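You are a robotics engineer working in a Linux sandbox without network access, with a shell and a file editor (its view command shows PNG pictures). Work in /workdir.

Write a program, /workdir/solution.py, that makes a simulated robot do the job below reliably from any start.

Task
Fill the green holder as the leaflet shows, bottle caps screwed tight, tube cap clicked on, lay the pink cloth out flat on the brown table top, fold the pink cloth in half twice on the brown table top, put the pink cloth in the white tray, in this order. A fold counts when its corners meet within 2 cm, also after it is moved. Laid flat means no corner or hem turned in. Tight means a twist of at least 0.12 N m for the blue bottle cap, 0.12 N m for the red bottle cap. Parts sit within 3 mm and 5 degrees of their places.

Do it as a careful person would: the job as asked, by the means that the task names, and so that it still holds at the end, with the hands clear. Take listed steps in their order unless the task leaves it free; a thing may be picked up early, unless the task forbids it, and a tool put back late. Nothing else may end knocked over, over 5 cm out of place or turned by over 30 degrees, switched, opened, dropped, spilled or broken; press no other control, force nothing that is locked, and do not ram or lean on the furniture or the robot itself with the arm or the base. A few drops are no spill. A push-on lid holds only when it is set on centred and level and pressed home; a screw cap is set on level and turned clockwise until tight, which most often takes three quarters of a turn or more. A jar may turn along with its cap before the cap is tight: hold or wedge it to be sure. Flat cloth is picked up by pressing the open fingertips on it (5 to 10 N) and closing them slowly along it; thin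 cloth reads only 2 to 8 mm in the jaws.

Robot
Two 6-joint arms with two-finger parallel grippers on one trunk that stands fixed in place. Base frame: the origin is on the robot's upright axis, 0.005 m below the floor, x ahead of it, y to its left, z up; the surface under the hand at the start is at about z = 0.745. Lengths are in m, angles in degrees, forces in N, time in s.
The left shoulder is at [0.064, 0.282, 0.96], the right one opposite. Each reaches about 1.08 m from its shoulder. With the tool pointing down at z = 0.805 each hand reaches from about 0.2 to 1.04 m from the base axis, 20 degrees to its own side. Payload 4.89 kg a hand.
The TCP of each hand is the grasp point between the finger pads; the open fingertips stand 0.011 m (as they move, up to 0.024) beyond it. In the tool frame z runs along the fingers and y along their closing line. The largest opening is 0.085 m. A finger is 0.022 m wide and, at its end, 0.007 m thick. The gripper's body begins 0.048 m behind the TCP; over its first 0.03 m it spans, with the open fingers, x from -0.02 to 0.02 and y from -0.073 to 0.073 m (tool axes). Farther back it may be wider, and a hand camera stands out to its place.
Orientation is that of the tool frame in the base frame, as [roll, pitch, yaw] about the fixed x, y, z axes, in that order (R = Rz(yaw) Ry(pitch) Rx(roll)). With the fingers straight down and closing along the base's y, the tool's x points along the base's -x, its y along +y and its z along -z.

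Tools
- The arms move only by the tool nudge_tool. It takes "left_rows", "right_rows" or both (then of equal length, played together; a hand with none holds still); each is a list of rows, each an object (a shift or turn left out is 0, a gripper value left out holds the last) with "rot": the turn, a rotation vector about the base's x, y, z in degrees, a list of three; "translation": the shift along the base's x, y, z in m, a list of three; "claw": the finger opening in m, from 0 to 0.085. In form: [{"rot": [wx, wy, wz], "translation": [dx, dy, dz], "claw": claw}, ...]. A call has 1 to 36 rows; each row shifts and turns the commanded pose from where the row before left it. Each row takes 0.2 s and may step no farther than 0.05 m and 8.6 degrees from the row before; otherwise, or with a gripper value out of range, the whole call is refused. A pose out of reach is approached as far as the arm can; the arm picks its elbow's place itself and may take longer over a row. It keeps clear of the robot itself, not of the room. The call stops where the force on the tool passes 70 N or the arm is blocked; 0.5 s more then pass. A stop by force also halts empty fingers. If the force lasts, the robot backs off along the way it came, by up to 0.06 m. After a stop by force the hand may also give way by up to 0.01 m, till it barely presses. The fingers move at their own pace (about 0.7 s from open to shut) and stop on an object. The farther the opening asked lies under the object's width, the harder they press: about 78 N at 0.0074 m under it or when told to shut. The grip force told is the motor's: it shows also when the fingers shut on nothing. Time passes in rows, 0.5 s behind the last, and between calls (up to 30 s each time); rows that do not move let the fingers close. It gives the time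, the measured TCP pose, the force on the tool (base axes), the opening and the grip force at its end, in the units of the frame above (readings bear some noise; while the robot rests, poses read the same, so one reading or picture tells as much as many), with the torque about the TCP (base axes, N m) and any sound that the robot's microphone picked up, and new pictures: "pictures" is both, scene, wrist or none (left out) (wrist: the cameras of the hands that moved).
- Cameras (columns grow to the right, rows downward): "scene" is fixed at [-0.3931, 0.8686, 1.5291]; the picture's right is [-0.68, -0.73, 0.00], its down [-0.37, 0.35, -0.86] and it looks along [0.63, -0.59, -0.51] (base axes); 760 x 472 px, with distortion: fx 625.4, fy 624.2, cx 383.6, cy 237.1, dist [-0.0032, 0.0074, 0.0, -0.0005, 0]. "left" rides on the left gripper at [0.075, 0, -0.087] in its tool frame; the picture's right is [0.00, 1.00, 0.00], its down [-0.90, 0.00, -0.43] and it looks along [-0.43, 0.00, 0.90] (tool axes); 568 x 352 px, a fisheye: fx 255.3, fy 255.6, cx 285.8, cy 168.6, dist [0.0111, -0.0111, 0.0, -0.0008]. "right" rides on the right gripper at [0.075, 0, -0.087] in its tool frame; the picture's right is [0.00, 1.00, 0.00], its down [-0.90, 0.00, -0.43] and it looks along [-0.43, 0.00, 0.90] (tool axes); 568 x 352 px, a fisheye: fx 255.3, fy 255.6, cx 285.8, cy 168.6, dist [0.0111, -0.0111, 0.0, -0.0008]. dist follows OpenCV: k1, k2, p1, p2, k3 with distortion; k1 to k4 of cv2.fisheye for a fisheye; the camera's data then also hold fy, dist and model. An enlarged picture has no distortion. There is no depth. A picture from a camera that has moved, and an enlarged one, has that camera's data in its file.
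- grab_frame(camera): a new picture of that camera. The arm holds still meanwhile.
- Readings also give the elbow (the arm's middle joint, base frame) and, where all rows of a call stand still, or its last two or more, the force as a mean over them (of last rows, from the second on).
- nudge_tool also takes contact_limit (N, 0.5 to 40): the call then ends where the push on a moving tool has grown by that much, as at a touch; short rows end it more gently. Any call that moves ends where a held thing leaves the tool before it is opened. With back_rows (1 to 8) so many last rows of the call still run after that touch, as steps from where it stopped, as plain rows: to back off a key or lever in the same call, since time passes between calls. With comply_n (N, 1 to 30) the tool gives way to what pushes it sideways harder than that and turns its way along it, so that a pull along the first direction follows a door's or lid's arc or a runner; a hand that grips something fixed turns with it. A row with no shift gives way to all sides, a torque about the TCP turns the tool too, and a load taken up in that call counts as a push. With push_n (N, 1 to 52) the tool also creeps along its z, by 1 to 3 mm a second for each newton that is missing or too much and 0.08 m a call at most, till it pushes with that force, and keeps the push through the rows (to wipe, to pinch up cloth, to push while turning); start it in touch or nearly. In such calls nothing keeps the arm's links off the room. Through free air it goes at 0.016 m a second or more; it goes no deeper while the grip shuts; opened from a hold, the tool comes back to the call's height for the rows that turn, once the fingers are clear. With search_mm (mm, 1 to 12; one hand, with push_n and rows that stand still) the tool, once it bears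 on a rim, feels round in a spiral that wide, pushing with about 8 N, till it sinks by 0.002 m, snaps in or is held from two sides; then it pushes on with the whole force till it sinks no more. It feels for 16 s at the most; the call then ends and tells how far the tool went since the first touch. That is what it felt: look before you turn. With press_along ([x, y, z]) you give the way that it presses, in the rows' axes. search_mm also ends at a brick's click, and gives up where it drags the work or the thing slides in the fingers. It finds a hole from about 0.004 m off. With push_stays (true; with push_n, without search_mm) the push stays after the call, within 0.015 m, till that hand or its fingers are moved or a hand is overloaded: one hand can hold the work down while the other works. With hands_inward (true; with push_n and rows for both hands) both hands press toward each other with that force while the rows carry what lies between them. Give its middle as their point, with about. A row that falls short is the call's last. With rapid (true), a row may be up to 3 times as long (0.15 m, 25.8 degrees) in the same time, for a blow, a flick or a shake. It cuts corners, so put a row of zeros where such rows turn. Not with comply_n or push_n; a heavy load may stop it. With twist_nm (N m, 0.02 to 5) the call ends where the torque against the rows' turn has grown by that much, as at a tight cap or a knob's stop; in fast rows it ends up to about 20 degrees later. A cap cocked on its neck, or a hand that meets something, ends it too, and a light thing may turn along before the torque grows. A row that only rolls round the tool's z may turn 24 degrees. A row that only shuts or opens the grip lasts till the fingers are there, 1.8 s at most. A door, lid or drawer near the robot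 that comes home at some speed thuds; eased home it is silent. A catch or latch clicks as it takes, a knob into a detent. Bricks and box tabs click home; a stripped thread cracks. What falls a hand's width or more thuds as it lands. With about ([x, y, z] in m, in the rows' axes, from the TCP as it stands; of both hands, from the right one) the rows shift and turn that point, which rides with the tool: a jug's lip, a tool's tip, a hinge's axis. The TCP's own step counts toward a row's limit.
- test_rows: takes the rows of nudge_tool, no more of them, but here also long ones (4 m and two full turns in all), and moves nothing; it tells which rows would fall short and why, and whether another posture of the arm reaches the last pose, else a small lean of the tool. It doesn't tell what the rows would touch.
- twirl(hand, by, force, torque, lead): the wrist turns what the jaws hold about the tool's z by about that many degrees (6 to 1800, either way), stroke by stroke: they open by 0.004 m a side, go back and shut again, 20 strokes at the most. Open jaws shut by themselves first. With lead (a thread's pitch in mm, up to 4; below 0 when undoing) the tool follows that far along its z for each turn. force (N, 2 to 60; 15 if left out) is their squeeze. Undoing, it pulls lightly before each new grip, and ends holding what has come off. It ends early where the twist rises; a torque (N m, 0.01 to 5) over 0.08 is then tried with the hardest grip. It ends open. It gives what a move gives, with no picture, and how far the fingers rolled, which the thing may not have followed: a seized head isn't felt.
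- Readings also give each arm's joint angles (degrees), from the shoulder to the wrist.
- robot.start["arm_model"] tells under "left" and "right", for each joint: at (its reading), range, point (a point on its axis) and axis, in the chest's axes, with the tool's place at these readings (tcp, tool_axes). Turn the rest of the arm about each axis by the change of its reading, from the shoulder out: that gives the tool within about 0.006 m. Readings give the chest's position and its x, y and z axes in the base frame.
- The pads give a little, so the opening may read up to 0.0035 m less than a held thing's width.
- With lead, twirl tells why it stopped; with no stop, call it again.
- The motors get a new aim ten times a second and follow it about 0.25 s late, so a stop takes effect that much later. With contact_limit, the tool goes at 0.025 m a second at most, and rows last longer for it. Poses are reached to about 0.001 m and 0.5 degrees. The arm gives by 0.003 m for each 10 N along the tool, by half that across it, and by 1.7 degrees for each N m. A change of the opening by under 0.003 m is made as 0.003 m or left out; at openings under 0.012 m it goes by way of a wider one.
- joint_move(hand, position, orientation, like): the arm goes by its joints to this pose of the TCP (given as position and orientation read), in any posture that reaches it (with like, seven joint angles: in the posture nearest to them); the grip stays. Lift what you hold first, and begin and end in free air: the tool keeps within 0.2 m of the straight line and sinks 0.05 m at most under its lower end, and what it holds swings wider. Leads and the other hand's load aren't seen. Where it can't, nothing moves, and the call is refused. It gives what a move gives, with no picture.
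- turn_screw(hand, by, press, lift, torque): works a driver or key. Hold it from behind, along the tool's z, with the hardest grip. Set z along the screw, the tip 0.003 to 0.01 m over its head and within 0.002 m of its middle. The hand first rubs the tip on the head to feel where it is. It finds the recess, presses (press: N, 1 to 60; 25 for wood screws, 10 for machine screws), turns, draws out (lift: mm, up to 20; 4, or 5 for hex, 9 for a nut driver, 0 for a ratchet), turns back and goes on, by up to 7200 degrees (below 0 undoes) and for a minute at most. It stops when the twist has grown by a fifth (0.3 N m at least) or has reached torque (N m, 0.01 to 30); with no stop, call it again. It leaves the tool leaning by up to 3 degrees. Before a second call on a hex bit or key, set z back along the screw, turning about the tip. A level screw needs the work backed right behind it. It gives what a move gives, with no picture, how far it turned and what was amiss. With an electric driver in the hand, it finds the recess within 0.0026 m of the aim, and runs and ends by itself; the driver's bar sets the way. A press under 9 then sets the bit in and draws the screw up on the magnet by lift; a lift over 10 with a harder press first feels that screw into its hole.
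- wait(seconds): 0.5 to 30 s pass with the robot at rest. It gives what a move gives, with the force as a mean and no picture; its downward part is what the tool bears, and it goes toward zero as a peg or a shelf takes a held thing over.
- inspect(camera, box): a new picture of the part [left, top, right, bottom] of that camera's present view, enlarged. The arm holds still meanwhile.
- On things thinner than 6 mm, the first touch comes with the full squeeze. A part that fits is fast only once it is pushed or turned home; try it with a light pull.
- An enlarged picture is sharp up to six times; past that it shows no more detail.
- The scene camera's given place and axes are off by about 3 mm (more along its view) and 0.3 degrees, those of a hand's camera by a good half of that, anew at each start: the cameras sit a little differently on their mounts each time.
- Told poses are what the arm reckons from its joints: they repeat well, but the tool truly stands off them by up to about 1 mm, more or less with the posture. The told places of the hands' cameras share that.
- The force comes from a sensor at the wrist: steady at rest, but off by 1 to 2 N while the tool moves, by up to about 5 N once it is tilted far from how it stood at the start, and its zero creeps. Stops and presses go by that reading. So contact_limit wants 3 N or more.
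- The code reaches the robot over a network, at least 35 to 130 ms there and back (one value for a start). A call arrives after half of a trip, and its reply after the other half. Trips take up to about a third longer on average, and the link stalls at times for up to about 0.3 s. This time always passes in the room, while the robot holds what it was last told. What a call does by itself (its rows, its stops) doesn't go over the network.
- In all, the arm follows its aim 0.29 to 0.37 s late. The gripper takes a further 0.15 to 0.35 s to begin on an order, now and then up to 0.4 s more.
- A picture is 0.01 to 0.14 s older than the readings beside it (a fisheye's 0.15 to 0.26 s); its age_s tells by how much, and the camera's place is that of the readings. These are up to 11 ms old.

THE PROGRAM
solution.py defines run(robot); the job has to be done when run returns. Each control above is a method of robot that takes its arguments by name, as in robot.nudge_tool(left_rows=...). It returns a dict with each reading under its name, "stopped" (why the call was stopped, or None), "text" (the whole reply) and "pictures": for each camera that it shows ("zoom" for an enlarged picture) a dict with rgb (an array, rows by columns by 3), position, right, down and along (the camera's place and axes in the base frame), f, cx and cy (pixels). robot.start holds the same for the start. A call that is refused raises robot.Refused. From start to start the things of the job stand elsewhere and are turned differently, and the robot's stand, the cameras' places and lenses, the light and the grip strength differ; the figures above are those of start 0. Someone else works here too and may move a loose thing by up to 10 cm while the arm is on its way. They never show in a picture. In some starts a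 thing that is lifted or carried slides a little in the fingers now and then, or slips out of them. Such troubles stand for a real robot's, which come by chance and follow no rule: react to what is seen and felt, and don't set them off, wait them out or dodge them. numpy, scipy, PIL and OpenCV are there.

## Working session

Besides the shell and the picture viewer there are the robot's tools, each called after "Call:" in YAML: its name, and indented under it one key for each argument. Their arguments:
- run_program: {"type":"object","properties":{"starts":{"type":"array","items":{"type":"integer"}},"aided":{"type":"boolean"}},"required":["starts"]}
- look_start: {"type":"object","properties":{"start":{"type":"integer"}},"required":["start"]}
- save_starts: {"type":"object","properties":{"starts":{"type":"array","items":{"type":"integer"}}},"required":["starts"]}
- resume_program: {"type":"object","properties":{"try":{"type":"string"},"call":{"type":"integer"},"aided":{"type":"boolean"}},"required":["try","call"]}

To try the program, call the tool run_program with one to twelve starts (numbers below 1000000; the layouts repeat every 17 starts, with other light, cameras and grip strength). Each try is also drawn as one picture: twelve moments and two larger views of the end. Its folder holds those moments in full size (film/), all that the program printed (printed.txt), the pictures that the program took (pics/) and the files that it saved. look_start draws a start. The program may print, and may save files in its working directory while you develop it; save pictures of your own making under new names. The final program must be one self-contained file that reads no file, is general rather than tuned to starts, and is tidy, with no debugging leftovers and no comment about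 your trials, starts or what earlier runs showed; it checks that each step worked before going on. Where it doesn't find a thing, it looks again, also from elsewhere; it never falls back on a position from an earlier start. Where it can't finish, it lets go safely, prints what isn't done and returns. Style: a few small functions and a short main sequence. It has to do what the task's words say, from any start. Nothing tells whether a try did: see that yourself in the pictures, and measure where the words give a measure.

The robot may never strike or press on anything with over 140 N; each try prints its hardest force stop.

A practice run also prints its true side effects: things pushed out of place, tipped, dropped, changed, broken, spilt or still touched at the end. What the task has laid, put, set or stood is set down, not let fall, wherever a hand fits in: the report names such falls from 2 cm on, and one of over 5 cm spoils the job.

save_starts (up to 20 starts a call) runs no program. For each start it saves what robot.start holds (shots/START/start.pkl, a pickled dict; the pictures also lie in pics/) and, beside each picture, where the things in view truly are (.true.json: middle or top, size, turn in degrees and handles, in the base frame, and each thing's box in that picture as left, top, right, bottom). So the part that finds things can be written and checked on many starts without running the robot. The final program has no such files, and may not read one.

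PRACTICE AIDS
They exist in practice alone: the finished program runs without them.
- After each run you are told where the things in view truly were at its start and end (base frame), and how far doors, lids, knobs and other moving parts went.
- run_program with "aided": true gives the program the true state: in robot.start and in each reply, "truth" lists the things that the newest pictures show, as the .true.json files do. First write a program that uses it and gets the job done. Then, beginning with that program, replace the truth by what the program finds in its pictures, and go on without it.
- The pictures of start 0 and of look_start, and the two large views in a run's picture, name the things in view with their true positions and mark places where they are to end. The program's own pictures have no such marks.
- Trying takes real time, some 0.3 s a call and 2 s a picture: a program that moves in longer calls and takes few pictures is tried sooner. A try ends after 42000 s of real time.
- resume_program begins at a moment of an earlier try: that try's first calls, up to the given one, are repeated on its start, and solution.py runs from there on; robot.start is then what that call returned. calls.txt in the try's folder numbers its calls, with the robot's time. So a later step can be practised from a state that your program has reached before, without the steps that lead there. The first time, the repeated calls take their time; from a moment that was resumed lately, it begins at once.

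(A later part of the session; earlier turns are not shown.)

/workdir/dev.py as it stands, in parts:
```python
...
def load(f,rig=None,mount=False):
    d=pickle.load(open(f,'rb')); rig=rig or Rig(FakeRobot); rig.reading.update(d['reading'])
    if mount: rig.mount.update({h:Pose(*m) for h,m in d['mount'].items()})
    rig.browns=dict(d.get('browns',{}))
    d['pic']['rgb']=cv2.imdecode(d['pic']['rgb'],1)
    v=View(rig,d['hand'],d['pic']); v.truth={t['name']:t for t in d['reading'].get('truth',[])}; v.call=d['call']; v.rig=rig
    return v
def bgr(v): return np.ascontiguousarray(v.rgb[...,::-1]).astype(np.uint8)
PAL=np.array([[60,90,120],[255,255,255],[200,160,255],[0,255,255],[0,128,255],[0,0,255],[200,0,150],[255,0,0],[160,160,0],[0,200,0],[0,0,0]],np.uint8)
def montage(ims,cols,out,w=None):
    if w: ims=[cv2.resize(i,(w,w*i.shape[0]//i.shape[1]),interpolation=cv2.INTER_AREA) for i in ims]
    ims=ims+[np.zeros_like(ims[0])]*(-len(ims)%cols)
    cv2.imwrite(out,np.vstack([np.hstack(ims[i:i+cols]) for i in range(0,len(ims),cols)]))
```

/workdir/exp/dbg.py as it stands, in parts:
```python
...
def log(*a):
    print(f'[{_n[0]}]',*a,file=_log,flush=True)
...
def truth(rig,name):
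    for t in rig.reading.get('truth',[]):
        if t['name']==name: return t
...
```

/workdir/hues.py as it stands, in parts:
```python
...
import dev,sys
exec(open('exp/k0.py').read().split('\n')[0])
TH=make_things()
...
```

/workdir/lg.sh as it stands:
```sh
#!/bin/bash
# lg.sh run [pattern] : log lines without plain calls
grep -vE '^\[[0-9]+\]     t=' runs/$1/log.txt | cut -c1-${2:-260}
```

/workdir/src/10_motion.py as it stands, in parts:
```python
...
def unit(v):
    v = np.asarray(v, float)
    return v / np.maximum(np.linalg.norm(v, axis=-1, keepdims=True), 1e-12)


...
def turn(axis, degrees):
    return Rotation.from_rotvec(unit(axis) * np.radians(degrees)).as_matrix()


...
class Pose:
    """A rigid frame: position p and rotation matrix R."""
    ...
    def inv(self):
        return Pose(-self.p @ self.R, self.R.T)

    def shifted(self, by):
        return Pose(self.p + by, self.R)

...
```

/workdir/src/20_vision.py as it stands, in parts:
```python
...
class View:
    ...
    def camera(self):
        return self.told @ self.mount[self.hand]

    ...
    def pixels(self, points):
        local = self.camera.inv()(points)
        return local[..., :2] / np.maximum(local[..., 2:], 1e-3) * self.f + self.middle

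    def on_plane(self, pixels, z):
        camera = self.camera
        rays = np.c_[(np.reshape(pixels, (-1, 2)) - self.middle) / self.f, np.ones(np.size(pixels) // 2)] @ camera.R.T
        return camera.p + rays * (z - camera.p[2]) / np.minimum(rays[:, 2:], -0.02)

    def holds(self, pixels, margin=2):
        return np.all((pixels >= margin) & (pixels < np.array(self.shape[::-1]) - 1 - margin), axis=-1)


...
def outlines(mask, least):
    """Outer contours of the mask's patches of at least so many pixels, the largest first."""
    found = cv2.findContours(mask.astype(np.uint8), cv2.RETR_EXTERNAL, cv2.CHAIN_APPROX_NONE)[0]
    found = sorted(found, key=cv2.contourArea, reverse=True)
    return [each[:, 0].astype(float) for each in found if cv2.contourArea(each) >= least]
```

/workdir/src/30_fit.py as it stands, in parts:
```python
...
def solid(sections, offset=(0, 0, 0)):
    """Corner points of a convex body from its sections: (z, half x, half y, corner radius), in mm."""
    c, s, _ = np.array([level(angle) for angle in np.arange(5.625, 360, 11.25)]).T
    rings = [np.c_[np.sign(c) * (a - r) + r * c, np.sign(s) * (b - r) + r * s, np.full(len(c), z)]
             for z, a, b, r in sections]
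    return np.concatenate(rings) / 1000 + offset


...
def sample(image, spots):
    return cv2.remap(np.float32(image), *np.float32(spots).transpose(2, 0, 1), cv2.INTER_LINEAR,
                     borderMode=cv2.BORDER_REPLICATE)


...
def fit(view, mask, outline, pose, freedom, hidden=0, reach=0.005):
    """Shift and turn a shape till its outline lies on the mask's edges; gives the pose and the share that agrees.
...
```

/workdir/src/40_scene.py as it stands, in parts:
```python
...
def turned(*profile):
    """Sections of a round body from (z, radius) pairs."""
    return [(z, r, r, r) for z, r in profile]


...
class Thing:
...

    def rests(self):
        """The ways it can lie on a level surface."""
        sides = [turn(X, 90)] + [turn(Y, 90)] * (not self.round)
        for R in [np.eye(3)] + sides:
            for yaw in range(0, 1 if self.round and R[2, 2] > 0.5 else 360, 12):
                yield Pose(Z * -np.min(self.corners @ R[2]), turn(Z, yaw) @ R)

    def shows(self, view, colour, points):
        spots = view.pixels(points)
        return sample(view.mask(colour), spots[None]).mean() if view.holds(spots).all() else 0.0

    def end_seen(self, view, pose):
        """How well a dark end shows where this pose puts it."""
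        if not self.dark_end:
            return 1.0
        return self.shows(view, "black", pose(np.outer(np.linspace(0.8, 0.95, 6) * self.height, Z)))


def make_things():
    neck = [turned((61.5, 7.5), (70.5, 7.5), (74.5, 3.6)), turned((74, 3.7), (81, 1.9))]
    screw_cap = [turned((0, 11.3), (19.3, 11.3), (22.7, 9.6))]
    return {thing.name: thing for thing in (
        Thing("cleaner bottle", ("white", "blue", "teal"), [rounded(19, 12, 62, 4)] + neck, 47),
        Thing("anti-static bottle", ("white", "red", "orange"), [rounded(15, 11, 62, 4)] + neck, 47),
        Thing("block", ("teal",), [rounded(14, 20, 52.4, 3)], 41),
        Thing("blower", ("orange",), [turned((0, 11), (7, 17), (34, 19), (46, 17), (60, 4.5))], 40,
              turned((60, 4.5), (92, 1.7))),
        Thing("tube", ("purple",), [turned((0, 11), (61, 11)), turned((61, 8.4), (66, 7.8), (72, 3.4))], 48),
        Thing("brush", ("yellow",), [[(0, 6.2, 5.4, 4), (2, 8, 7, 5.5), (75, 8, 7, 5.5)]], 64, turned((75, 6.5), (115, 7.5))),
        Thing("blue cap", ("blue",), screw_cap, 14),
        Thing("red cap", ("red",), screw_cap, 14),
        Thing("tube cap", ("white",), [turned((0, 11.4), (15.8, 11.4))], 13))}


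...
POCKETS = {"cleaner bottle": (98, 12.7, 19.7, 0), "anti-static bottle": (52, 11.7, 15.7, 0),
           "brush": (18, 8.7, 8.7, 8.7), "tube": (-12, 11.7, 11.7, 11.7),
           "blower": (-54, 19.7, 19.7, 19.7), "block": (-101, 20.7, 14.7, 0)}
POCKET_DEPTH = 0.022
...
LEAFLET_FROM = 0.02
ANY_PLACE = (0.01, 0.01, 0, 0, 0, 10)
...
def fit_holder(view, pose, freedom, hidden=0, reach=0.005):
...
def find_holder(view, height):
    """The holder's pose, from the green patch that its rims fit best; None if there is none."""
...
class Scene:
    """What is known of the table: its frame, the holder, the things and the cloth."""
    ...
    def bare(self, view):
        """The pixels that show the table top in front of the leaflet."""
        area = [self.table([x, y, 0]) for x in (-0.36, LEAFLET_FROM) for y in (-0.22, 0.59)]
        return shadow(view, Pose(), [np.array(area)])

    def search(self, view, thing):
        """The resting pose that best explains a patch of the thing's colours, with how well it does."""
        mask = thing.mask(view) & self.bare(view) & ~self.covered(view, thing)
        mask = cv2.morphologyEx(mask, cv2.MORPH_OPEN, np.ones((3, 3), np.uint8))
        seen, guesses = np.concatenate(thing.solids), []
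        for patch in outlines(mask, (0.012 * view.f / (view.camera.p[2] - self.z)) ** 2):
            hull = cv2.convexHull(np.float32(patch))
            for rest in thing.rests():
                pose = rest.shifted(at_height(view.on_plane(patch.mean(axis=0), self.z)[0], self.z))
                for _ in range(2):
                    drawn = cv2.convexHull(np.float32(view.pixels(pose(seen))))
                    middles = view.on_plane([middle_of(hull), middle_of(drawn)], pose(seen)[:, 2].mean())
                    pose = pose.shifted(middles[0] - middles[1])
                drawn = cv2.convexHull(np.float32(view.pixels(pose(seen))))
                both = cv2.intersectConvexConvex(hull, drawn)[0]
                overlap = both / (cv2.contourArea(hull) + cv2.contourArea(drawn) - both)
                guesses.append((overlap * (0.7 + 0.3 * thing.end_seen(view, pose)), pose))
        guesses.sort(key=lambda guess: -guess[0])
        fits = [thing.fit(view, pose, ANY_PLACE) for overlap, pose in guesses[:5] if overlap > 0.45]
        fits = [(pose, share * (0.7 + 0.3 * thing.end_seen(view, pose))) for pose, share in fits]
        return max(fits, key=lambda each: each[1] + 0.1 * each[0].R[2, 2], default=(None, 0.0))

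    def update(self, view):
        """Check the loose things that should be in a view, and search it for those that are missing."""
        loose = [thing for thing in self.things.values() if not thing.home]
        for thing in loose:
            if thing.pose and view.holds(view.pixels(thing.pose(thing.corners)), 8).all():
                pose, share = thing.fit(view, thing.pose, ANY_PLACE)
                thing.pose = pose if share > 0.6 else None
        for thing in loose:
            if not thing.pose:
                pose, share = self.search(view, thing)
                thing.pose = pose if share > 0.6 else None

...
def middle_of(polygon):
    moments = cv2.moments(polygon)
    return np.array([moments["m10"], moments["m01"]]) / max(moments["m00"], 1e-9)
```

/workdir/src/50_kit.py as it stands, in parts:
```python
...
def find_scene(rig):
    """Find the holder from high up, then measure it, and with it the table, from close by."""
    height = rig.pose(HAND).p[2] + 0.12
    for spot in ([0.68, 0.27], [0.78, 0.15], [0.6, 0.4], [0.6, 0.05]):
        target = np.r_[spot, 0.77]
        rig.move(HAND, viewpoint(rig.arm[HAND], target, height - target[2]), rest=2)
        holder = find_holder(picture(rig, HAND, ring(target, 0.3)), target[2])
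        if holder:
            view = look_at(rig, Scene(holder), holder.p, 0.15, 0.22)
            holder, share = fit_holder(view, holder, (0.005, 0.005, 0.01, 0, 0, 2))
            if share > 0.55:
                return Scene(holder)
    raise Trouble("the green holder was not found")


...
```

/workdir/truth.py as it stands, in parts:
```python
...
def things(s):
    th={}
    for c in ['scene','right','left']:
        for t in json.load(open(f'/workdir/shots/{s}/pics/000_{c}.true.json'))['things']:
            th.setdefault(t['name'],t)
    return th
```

```bash
cd /workdir && for s in 7 22; do echo == $s; ./lg.sh 014_start$s 200 | grep -v NEWKEYS | grep -E "missing|PLAN|Trouble" | cut -c1-150; ls runs/014_start$s/view* | wc -l; done
cat > t1.py <<'E'
from dev import *
ims=[]
for s in (7,22):
    for k in (4,5):
        v=load(f'runs/014_start{s}/view{k:03d}.pkl',mount=True)
        ims+=[bgr(v),PAL[v.colours]]
        print(s,k,v.shape,{n:(t['centre'],t['tilt']) for n,t in v.truth.items() if 'blower' in n or 'tube cap' in n})
ims=[cv2.resize(i,(640,400)) for i in ims]
montage(ims,2,'m.png')
E
python3 t1.py
```

```text
== 7
[19] missing ['blower']
[21] PLAN cleaner bottle [800.6, 4.2, 736.8] z[0.0, 0.0, 1.0] yaw20.7 w0.024 o0.042 take [800.6, 4.2, 798.1] z[0.0, 0.0, -1.0] yaw-159.3 0.0379 put [7
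[49] PLAN anti-static bottle [733.9, 84.6, 736.8] z[0.0, 0.0, 1.0] yaw80.1 w0.022 o0.040 take [733.9, 84.6, 798.2] z[0.0, 0.0, -1.0] yaw80.1 0.0178 pu
[67] PLAN blue cap [567.1, 337.6, 736.8] z[0.0, 0.0, 1.0] yaw68.1 w0.023 o0.041 take [567.1, 337.6, 765.2] z[0.0, 0.0, -1.0] yaw-171.9 0.0226 put [759
[89] PLAN red cap [614.4, 303.0, 736.8] z[0.0, 0.0, 1.0] yaw32.9 w0.023 o0.041 take [614.4, 303.0, 765.2] z[0.0, 0.0, -1.0] yaw-177.1 0.0457 put [759.
[110] PLAN brush [542.4, 278.9, 744.2] z[0.005, -1.0, 0.0] yaw0.3 w0.016 o0.034 take [542.7, 207.6, 764.0] z[-0.002, 0.5, -0.866] yaw90.3 0.0256 put [
[130] PLAN tube [689.6, 257.9, 736.8] z[0.0, 0.0, 1.0] yaw8.6 w0.022 o0.040 take [689.6, 257.9, 799.2] z[0.0, 0.0, -1.0] yaw173.6 0.0292 put [759.4, 2
[147] PLAN tube cap [706.9, 135.5, 736.8] z[0.0, 0.0, 1.0] yaw-15.8 w0.023 o0.041 take [706.9, 135.5, 764.1] z[0.0, 0.0, -1.0] yaw179.2 0.0109 put [76
40
== 22
[19] missing ['blower', 'tube cap']
[21] PLAN cleaner bottle [627.7, 224.3, 749.8] z[0.0, 0.0, 1.0] yaw76.8 w0.024 o0.042 take [627.7, 224.3, 811.2] z[0.0, 0.0, -1.0] yaw-103.2 0.0360 pu
[47] PLAN anti-static bottle [815.2, 61.4, 749.8] z[0.0, 0.0, 1.0] yaw144.6 w0.022 o0.040 take [815.2, 61.4, 811.3] z[0.0, 0.0, -1.0] yaw144.6 0.0252 
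[67] PLAN blue cap [588.1, 334.3, 749.8] z[0.0, 0.0, 1.0] yaw-4.9 w0.023 o0.041 take [588.1, 334.3, 778.2] z[0.0, 0.0, -1.0] yaw-169.9 0.0488 put [786
[89] PLAN red cap [704.7, 310.3, 749.8] z[0.0, 0.0, 1.0] yaw83.9 w0.023 o0.041 take [704.7, 310.3, 778.2] z[0.0, 0.0, -1.0] yaw-171.1 0.0277 put [784.
[111] PLAN brush [690.9, 250.4, 757.3] z[-0.118, -0.993, 0.0] yaw-6.8 w0.016 o0.034 take [682.5, 179.5, 777.0] z[0.059, 0.496, -0.866] yaw83.2 0.0119 
[131] PLAN tube [636.5, 83.8, 749.8] z[0.0, 0.0, 1.0] yaw-8.5 w0.022 o0.040 take [639.9, 82.3, 811.8] z[-0.237, 0.103, -0.966] yaw156.5 0.0883 put [78
55
7 4 (568, 568) {'orange dust blower': ([0.704, 0.453, 0.783], 0), 'white tube cap': ([0.708, 0.137, 0.745], 0)}
7 5 (568, 568) {'orange dust blower': ([0.704, 0.453, 0.783], 0), 'white tube cap': ([0.708, 0.137, 0.745], 0)}
22 4 (568, 568) {'orange dust blower': ([0.741, 0.437, 0.795], 0), 'white tube cap': ([0.5, 0.098, 0.757], 0)}
22 5 (568, 568) {'orange dust blower': ([0.741, 0.437, 0.795], 0), 'white tube cap': ([0.5, 0.098, 0.757], 0)}
```

View /workdir/m.png

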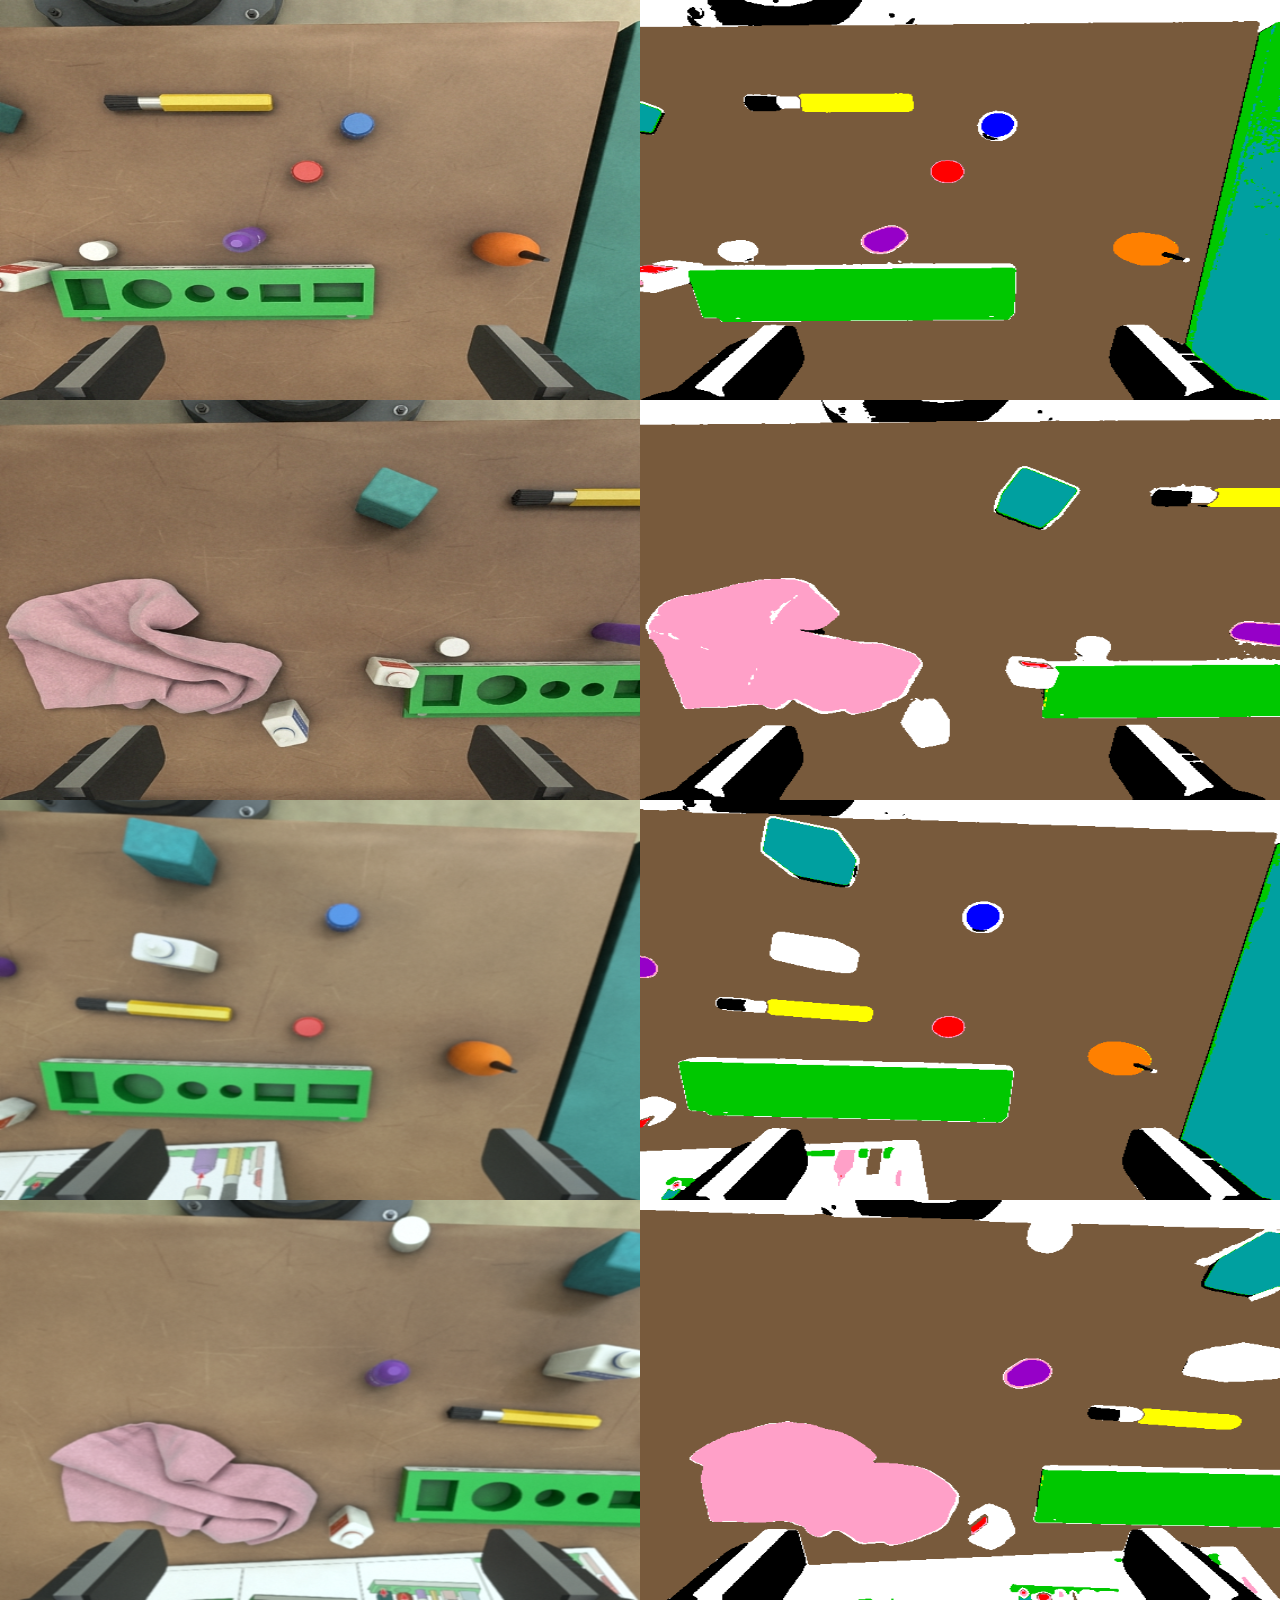

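```bash
cd /workdir && cat > t1.py <<'E'
from dev import *
import glob
th=make_things()['blower']
ims=[]
for s in (0,16,7,22):
  best=[]
  for f in sorted(glob.glob(f'runs/014_start{s}/view*.pkl'))[3:]:
    v=load(f,mount=True); t=v.truth.get('orange dust blower')
    if not t: continue
    pose=Pose([*t['centre'][:2],t['foot_top_z'][0]])
    px=v.pixels(pose(th.corners))
    if not v.holds(px,10).all(): continue
    ang=np.degrees(np.arccos(unit(v.camera.p-pose(Z*.03))[2]))
    best.append((ang*np.ptp(px,axis=0).max(),f,v,pose,ang))
  best.sort(key=lambda b:-b[0])
  for _,f,v,pose,ang in best[:3]:
    p,share=th.fit(v,pose,ANY_PLACE)
    print(f,round(ang),share,(p.p-pose.p)*1000)
    im=bgr(v); px=v.pixels(p(th.corners)); c=px.mean(0); r=np.ptp(px,axis=0).max()*.7
    k=200/r
    im=cv2.warpAffine(im,np.array([[k,0,200-k*c[0]],[0,k,200-k*c[1]]]),(400,400),flags=cv2.INTER_CUBIC)
    for b in th.bodies:
        cv2.polylines(im,[cv2.convexHull(np.int32((v.pixels(p(solid(b)))-c)*k+200))],True,(0,255,0),1)
    ims.append(im)
print(t)
montage(ims,4,'m.png')
E
python3 t1.py
```

```text
runs/014_start0/view035.pkl 22 0.8133333333333334 [ 0.8531 -1.1234  0.    ]
runs/014_start0/view005.pkl 18 0.9504950495049505 [1.0798 0.2969 0.    ]
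runs/014_start0/view034.pkl 1 1.0 [ 1.2298 -0.6383  0.    ]
runs/014_start16/view039.pkl 22 0.7266666666666667 [-2.032  -0.6421  0.    ]
runs/014_start16/view026.pkl 22 0.9310344827586207 [-1.9686 -1.0246  0.    ]
runs/014_start16/view004.pkl 23 0.9397590361445783 [-1.9773 -1.3583  0.    ]
runs/014_start7/view015.pkl 24 0.9397590361445783 [-2.8163 -2.9143  0.    ]
runs/014_start7/view004.pkl 24 0.9397590361445783 [-2.8995 -2.6258  0.    ]
runs/014_start7/view008.pkl 12 0.9659090909090909 [-1.1671 -2.5161  0.    ]
runs/014_start22/view031.pkl 80 0.8761061946902655 [0.1018 2.0404 0.    ]
runs/014_start22/view037.pkl 22 0.9629629629629629 [-0.2797  0.4738  0.    ]
runs/014_start22/view015.pkl 22 0.9629629629629629 [-0.3322  0.1965  0.    ]
{'name': 'orange dust blower', 'centre': [0.741, 0.437, 0.795], 'size': [0.038, 0.038, 0.092], 'yaw': -173.0, 'tilt': 0, 'foot_top_z': [0.749, 0.841]}
```

View /workdir/m.png

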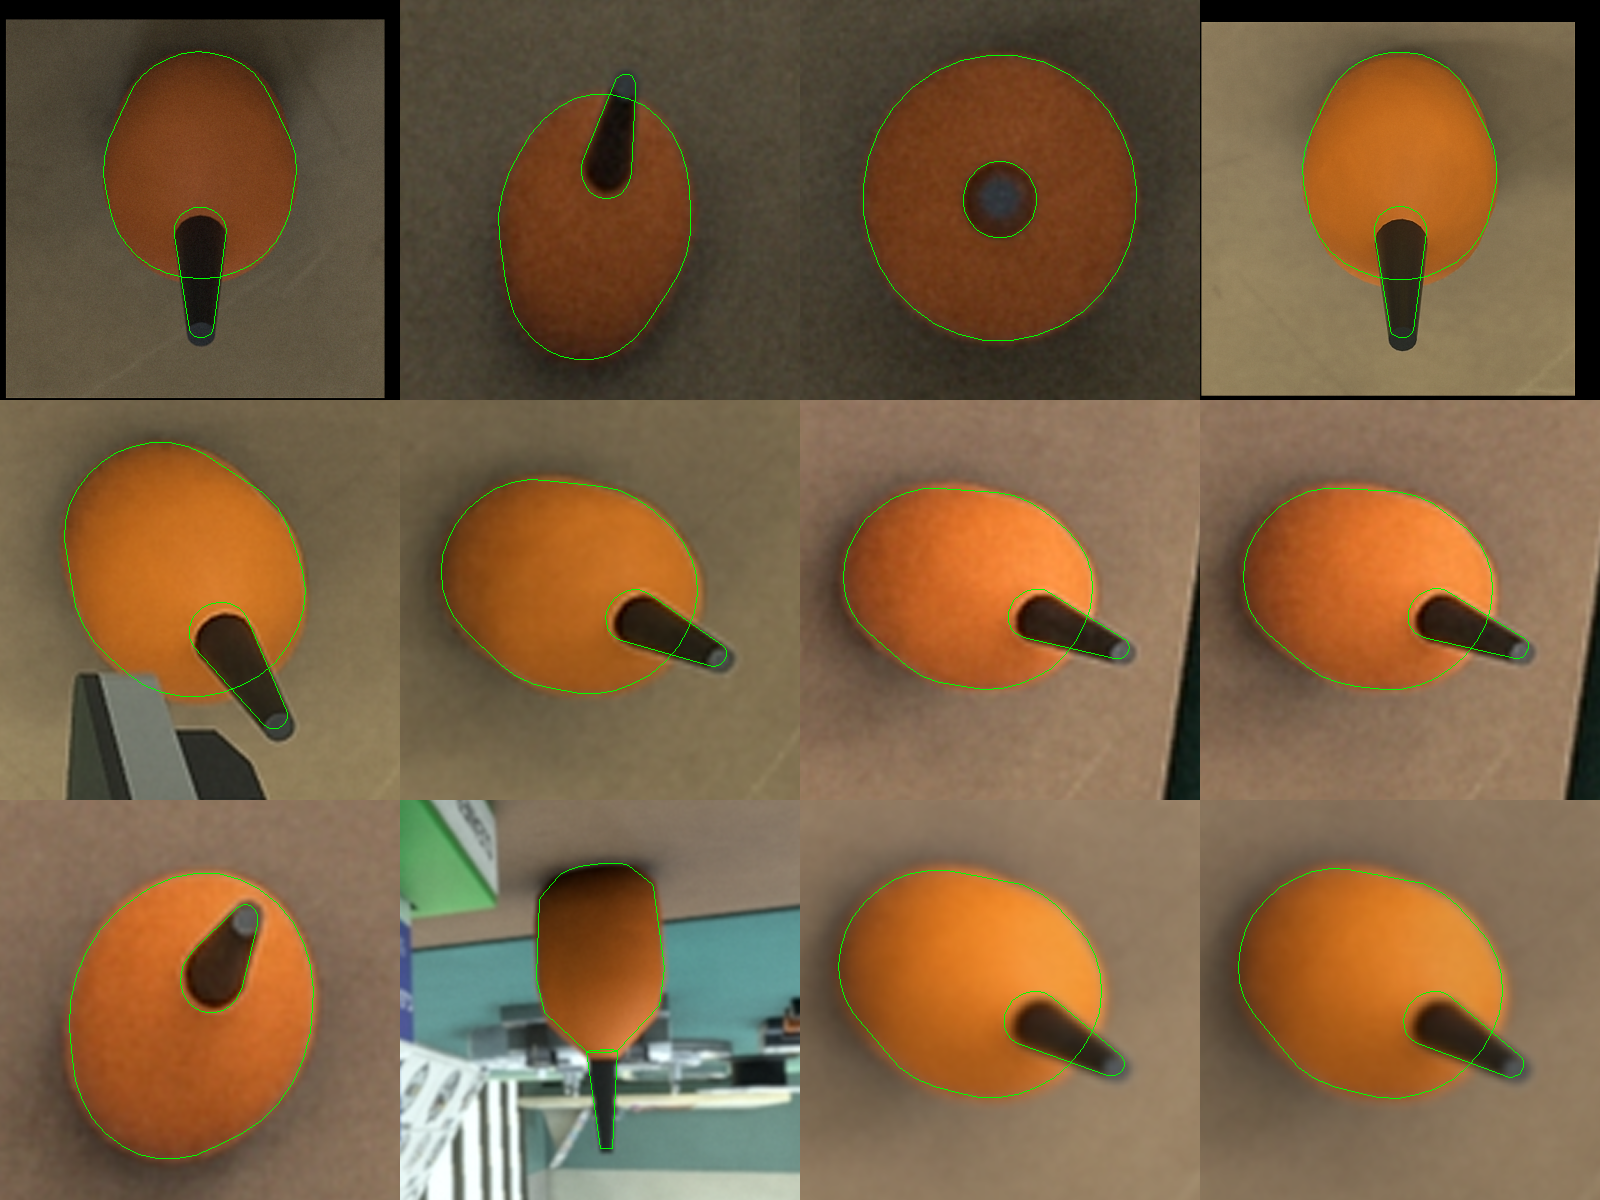

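```bash
cd /workdir && python3 - <<'E'
import re
p='src/40_scene.py'; s=open(p).read()
s=s.replace('''[turned((0, 11), (7, 17), (34, 19), (46, 17), (60, 4.5))], 40,
              turned((60, 4.5), (92, 1.7))),''','''[turned((0, 11), (7, 16.6), (20, 18.3), (34, 19), (46, 17.6), (53, 12.6), (61, 4.5))],
              38, turned((61, 4.2), (92, 1.8))),''')
a=s.index('    def rests(self):'); b=s.index('    def shows(self')
s=s[:a]+'''    def rests(self):
        """The ways it can lie on a level surface: for each face, its poses all the way round."""
        for R in [np.eye(3), turn(X, 90)] + [turn(Y, 90)] * (not self.round):
            yaws = [0] if self.round and R[2, 2] > 0.5 else range(0, 360, 12)
            yield [Pose(Z * -np.min(self.corners @ R[2]), turn(Z, yaw) @ R) for yaw in yaws]

    def laid_over(self, view, hull, pose):
        """A pose shifted to lie under a patch of a picture, and how well the two overlap."""
        seen = np.concatenate(self.solids)
        for _ in range(3):
            drawn = cv2.convexHull(np.float32(view.pixels(pose(seen))))
            middles = view.on_plane([middle_of(hull), middle_of(drawn)], pose(seen)[:, 2].mean())
            pose = pose.shifted(middles[0] - middles[1])
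        both = cv2.intersectConvexConvex(hull, drawn)[0]
        overlap = both / (cv2.contourArea(hull) + cv2.contourArea(drawn) - both)
        return pose, overlap * self.end_seen(view, pose)

'''+s[b:]
a=s.index('    def shows(self'); b=s.index('def make_things')
s=s[:a]+'''    def end_seen(self, view, pose):
        """A factor from 0.75 to 1 for how well a dark end shows where this pose puts it."""
        if not self.dark_end:
            return 1.0
        spots = view.pixels(pose(np.outer(np.linspace(0.72, 0.92, 6) * self.height, Z)))
        return 0.75 + 0.25 * np.mean((sample(view.light, spots[None]) < -0.4) & view.holds(spots))


'''+s[b:]
a=s.index('        seen, guesses = np.concatenate(thing.solids), []'); b=s.index('    def update(self, view)')
s=s[:a]+'''        fits = []
        for patch in outlines(mask, (0.012 * view.f / (view.camera.p[2] - self.z)) ** 2):
            hull, spot = cv2.convexHull(np.float32(patch)), view.on_plane(patch.mean(axis=0), self.z)[0]
            for rests in thing.rests():
                guesses = sorted((thing.laid_over(view, hull, rest.shifted(spot)) for rest in rests), key=lambda g: -g[1])
                fits += [thing.fit(view, pose, ANY_PLACE) for pose, overlap in guesses[:3] if overlap > 0.45]
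        fits = [(pose, share * thing.end_seen(view, pose)) for pose, share in fits]
        return max(fits, key=lambda each: each[1] + 0.1 * each[0].R[2, 2], default=(None, 0.0))

'''+s[b:]
s=s.replace('for x in (-0.36, LEAFLET_FROM) for y in (-0.22, 0.59)]','for x in (-0.338, LEAFLET_FROM) for y in (-0.22, 0.588)]')
open(p,'w').write(s)
E
cat > t2.py <<'E'
from dev import *
import glob,time
exec(open('exp/k0.py').read().split('\n')[0])
for s in (0,16,7,22):
    v=load(f'runs/014_start{s}/view003.pkl',mount=True)
    h=find_holder(v,v.truth['green holder']['foot_top_z'][1]-0.004); h,sh=fit_holder(v,h,(0.005,0.005,0.01,0,0,2))
    sc=Scene(h); t0=time.time()
    for k in (4,5): sc.update(load(f'runs/014_start{s}/view{k:03d}.pkl',mount=True))
    print(s,round(time.time()-t0,1),[(n,th.pose and th.upright) for n,th in sc.things.items() if not th.pose or not th.upright])
    # home views
    for line in open(f'runs/014_start{s}/log.txt'):
        if 'TRUE home' in line:
            call=int(line[1:line.index(']')]); name=line.split('TRUE home ')[1].split(' (')[0]
            v=[w for w in map(lambda f:pickle.load(open(f,'rb'))|{'f':f},glob.glob(f'runs/014_start{s}/view*.pkl')) if w['call']==call-1]
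            v=load(v[0]['f'],mount=True); th=sc.things[name]
            import ast; mine=ast.literal_eval(line.split("'")[-2].split(' z')[0])
            goal=Pose(np.array(mine)/1000,h.R@turn(Z,-90))
            sunk=POCKET_DEPTH+.002 if name in POCKETS else -1
            out=[]
            for dz in (0,-0.005,-0.01,-0.02):
                p,share=th.fit(v,goal.shifted(Z*dz),(0.0015,0.0015,0,2,2,0),sunk-dz if sunk>0 else -1)
                out.append(f'{share:.2f} {np.round((p.p-goal.p)[:2]*1000,1)} {np.degrees(np.arccos(p.R[2,2])):.1f}')
            print('   ',name[:10],' | '.join(out))
E
python3 t2.py
```

```text
Traceback (most recent call last):
  File "/workdir/t2.py", line 6, in <module>
    h=find_holder(v,v.truth['green holder']['foot_top_z'][1]-0.004); h,sh=fit_holder(v,h,(0.005,0.005,0.01,0,0,2))
                    ~~~~~~~^^^^^^^^^^^^^^^^
KeyError: 'green holder'
```

```bash
cd /workdir && python3 -c "
from dev import *
v=load('runs/014_start0/view003.pkl'); print(list(v.truth))"; sed -i "s/v.truth\['green holder'\]/[t for n,t in v.truth.items() if 'holder' in n][0]/" t2.py; python3 t2.py
```

```text
['cleaner dropper bottle', 'anti-static dropper bottle', 'yellow dusting brush', 'purple swab tube', 'orange dust blower', 'teal polishing block', 'blue bottle cap', 'red bottle cap', 'white tube cap', 'pink cloth', 'brown table top', 'tray', 'wiping kit leaflet', 'white tray']Traceback (most recent call last):
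  File "/workdir/t2.py", line 6, in <module>
    h=find_holder(v,[t for n,t in v.truth.items() if 'holder' in n][0]['foot_top_z'][1]-0.004); h,sh=fit_holder(v,h,(0.005,0.005,0.01,0,0,2))
                    ~~~~~~~~~~~~~~~~~~~~~~~~~~~~~~~~~~~~~~~~~~~~~~~^^^
IndexError: list index out of range
```

```bash
cd /workdir && sed -i "s/if 'holder' in n/if n=='tray'/" t2.py; python3 t2.py
```

```text
Traceback (most recent call last):
  File "/workdir/t2.py", line 6, in <module>
    h=find_holder(v,[t for n,t in v.truth.items() if n=='tray'][0]['foot_top_z'][1]-0.004); h,sh=fit_holder(v,h,(0.005,0.005,0.01,0,0,2))
                    ~~~~~~~~~~~~~~~~~~~~~~~~~~~~~~~~~~~~~~~~~~~~~~^^^^^^^^^^^^^^
KeyError: 'foot_top_z'
```

```bash
cd /workdir && sed -i "s/\[t for n,t in v.truth.items() if n=='tray'\]\[0\]\['foot_top_z'\]\[1\]-0.004/v.truth['blue bottle cap']['foot_top_z'][0]+0.026/" t2.py; python3 t2.py
```

```text
0 2.6 [('brush', np.False_)]
    cleaner bo 0.99 [0.7 0.6] 1.1 | 0.60 [ 2. -2.] 2.1 | 0.40 [ 1.3 -0.1] 2.7 | 0.29 [-0.5  1.2] 2.4
    anti-stati 1.00 [ 0.5 -1. ] 0.2 | 0.68 [-0.1 -4.2] 0.4 | 0.23 [0.5 0.3] 0.9 | 0.19 [0.4 0.7] 1.2
    blue cap 1.00 [0.6 0.7] 0.8 | 0.98 [ 1.7 -0.3] 8.1 | 0.73 [ 2.7 -1.3] 16.2 | 0.41 [ 5.9 -5.3] 5.8
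    red cap 0.78 [1.  1.2] 1.1 | 0.77 [2. 0.] 7.6 | 0.65 [ 3.2 -1.6] 12.9 | 0.44 [ 4.6 -5.9] 5.3
    brush 0.82 [-0.1  1.3] 0.7 | 0.93 [0.8 3.3] 0.3 | 0.82 [-0.4  1. ] 1.6 | 0.79 [-0.2  1. ] 2.1
    tube 1.00 [-0.4 -0.6] 0.6 | 0.88 [-1.3  0.5] 3.4 | 0.67 [-2.5 -0.3] 5.2 | 0.39 [ 0.3 -0.7] 2.9
    tube cap 0.72 [ 0.4 -0.1] 3.3 | 0.59 [ 1.2 -4. ] 3.9 | 0.43 [ 2. -8.] 2.3 | 0.15 [ 1.6 -3.5] 3.3
16 1.6 [('blower', None), ('brush', np.False_)]
    cleaner bo 1.00 [0.4 0.2] 0.5 | 0.60 [-0.7  2.8] 1.3 | 0.41 [-1.3  0.1] 2.7 | 0.37 [0.1 2.2] 4.6
    anti-stati 0.64 [ 0.7 -0.3] 0.7 | 0.43 [0.3 0. ] 0.6 | 0.40 [-0.8 -0. ] 2.1 | 0.30 [0.3 2. ] 3.9
    blue cap 0.95 [-0.9 -0.5] 0.9 | 0.89 [ 0.  -1.8] 8.1 | 0.75 [ 1.2 -3.5] 14.7 | 0.49 [ 4.8 -6.6] 5.3
    red cap 0.80 [-0.1 -0.9] 2.3 | 0.73 [ 0.7 -2.4] 9.0 | 0.62 [ 1.8 -4.7] 13.5 | 0.43 [ 4.6 -8.3] 2.3
    brush 1.00 [2.6 2.3] 2.5 | 0.86 [2.2 1.9] 3.2 | 0.84 [2.  1.6] 3.4 | 0.80 [1.7 1.3] 3.4
    tube 0.96 [-0.2 -2.2] 2.5 | 0.80 [-1.2 -0.7] 2.4 | 0.64 [-1.8  0.2] 4.8 | 0.35 [-1.4 -1.8] 2.1
    tube cap 1.00 [ 0.3 -0.8] 0.2 | 0.67 [0.8 1.2] 6.3 | 0.52 [1.3 3.3] 8.7 | 0.41 [ 0.3 -0.8] 2.7
7 2.2 [('blower', None), ('brush', np.False_)]
    cleaner bo 0.99 [0.1 0.1] 0.7 | 0.61 [-0.4  2.4] 1.8 | 0.20 [-0.3 -0.3] 1.2 | 0.30 [0.4 0.1] 1.7
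    anti-stati 0.98 [ 0.1 -0.5] 0.3 | 0.69 [-0.5 -3.5] 0.7 | 0.23 [0.2 0.5] 1.0 | 0.30 [ 0.8 -1.2] 2.0
    blue cap 0.95 [-1.6  0.2] 1.4 | 0.85 [-0.7 -0.8] 7.5 | 0.73 [ 0.2 -1.7] 15.2 | 0.54 [ 2.6 -5.7] 7.5
    red cap 0.84 [-0.1 -2.8] 1.1 | 0.75 [ 0.3 -4.8] 6.2 | 0.66 [ 0.8 -7. ] 10.1 | 0.17 [ 2.5 -4.8] 6.7
    brush 1.00 [2.6 1.8] 3.2 | 0.86 [2.9 2.1] 3.4 | 0.84 [2.6 1.8] 3.8 | 0.80 [2.  1.3] 4.0
    tube 0.87 [-0.9 -0.5] 0.2 | 0.65 [-0.6 -0.2] 2.5 | 0.68 [ 0.4 -1. ] 6.4 | 0.38 [-0.7  0.4] 0.6
22 2.4 [('blower', None), ('brush', np.False_), ('tube cap', None)]
    cleaner bo 0.99 [-0.2 -0.6] 0.7 | 0.60 [0.7 2.1] 1.5 | 0.38 [ 1.9 -0.7] 2.8 | 0.15 [ 0.2 -1.4] 0.9
    anti-stati 0.62 [ 0.1 -1. ] 1.4 | 0.42 [-0.3 -0.3] 0.3 | 0.40 [-1.7  0.4] 2.2 | 0.31 [-0.6  0.9] 1.7
    blue cap 0.99 [ 0.5 -1.9] 1.3 | 0.93 [ 1.5 -3. ] 9.3 | 0.68 [ 2.4 -5. ] 15.0 | 0.15 [ 1.1 -2.1] 1.2
    red cap 0.83 [ 0.2 -2.5] 0.6 | 0.79 [ 0.9 -4.3] 6.8 | 0.72 [ 1.8 -6.3] 12.2 | 0.26 [ 3.5 -7.5] 4.5
    brush 0.96 [0.7 0.9] 0.3 | 0.86 [0.3 0.1] 0.7 | 0.84 [ 0.1 -0. ] 1.0 | 0.80 [0.  0.2] 0.6
    tube 0.98 [0.  1.3] 1.5 | 0.90 [-1.9 -0.9] 3.1 | 0.65 [-1.9  0.4] 5.0 | 0.37 [0.7 0. ] 2.4
```

```bash
cd /workdir && cat > t3.py <<'E'
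from dev import *
for s in (16,7,22):
    v=load(f'runs/014_start{s}/view003.pkl',mount=True)
    h=find_holder(v,v.truth['blue bottle cap']['foot_top_z'][0]+0.026); h,sh=fit_holder(v,h,(0.005,0.005,0.01,0,0,2))
    sc=Scene(h); v=load(f'runs/014_start{s}/view004.pkl',mount=True); th=sc.things['blower']
    print(sc.table.inv()(v.truth['orange dust blower']['centre']))
    mask=th.mask(v)&sc.bare(v)
    for patch in outlines(mask,50):
        hull, spot = cv2.convexHull(np.float32(patch)), v.on_plane(patch.mean(axis=0), sc.z)[0]
        for rests in th.rests():
            g=max((th.laid_over(v,hull,r.shifted(spot)) for r in rests),key=lambda g:g[1]); p,sh=th.fit(v,g[0],ANY_PLACE); print(len(patch),g[1],sh,th.end_seen(v,p))
    print(sc.search(v,th)[1])
    sc.update(v); print({n:t.pose and sc.table.inv()(t.pose.p).round(2).tolist() for n,t in sc.things.items()})
E
python3 t3.py
```

```text
[-0.1048  0.5227  0.046 ]
168 0.9751273731752715 0.9397590361445783 1.0
168 0.5656121790735743 0.6224489795918368 0.75
0.9397590361445783
{'cleaner bottle': [-0.14, 0.3, 0.0], 'anti-static bottle': [-0.11, 0.52, 0.0], 'block': None, 'blower': None, 'tube': [-0.25, 0.37, 0.0], 'brush': [-0.16, 0.53, 0.01], 'blue cap': [-0.28, 0.44, 0.0], 'red cap': None, 'tube cap': [-0.19, 0.17, 0.0]}
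[-0.111   0.5406  0.0462]
163 0.9514013450577411 0.9518072289156626 1.0
163 0.6486982298690749 0.6020408163265306 0.875
0.9518072289156626
{'cleaner bottle': None, 'anti-static bottle': [-0.12, 0.53, 0.0], 'block': None, 'blower': None, 'tube': [-0.13, 0.35, 0.0], 'brush': [-0.28, 0.37, 0.01], 'blue cap': [-0.25, 0.43, 0.0], 'red cap': [-0.2, 0.39, 0.0], 'tube cap': [-0.11, 0.22, 0.0]}
[-0.1088  0.5193  0.0452]
163 0.9669961879446007 0.9512195121951219 1.0
163 0.5555856816205146 0.6082474226804123 0.75
0.9634146341463414
{'cleaner bottle': [-0.21, 0.3, 0.0], 'anti-static bottle': [-0.11, 0.52, 0.0], 'block': [-0.3, 0.3, 0.0], 'blower': None, 'tube': None, 'brush': [-0.15, 0.33, 0.01], 'blue cap': [-0.26, 0.41, 0.0], 'red cap': [-0.14, 0.39, 0.0], 'tube cap': [-0.02, 0.15, 0.01]}
```

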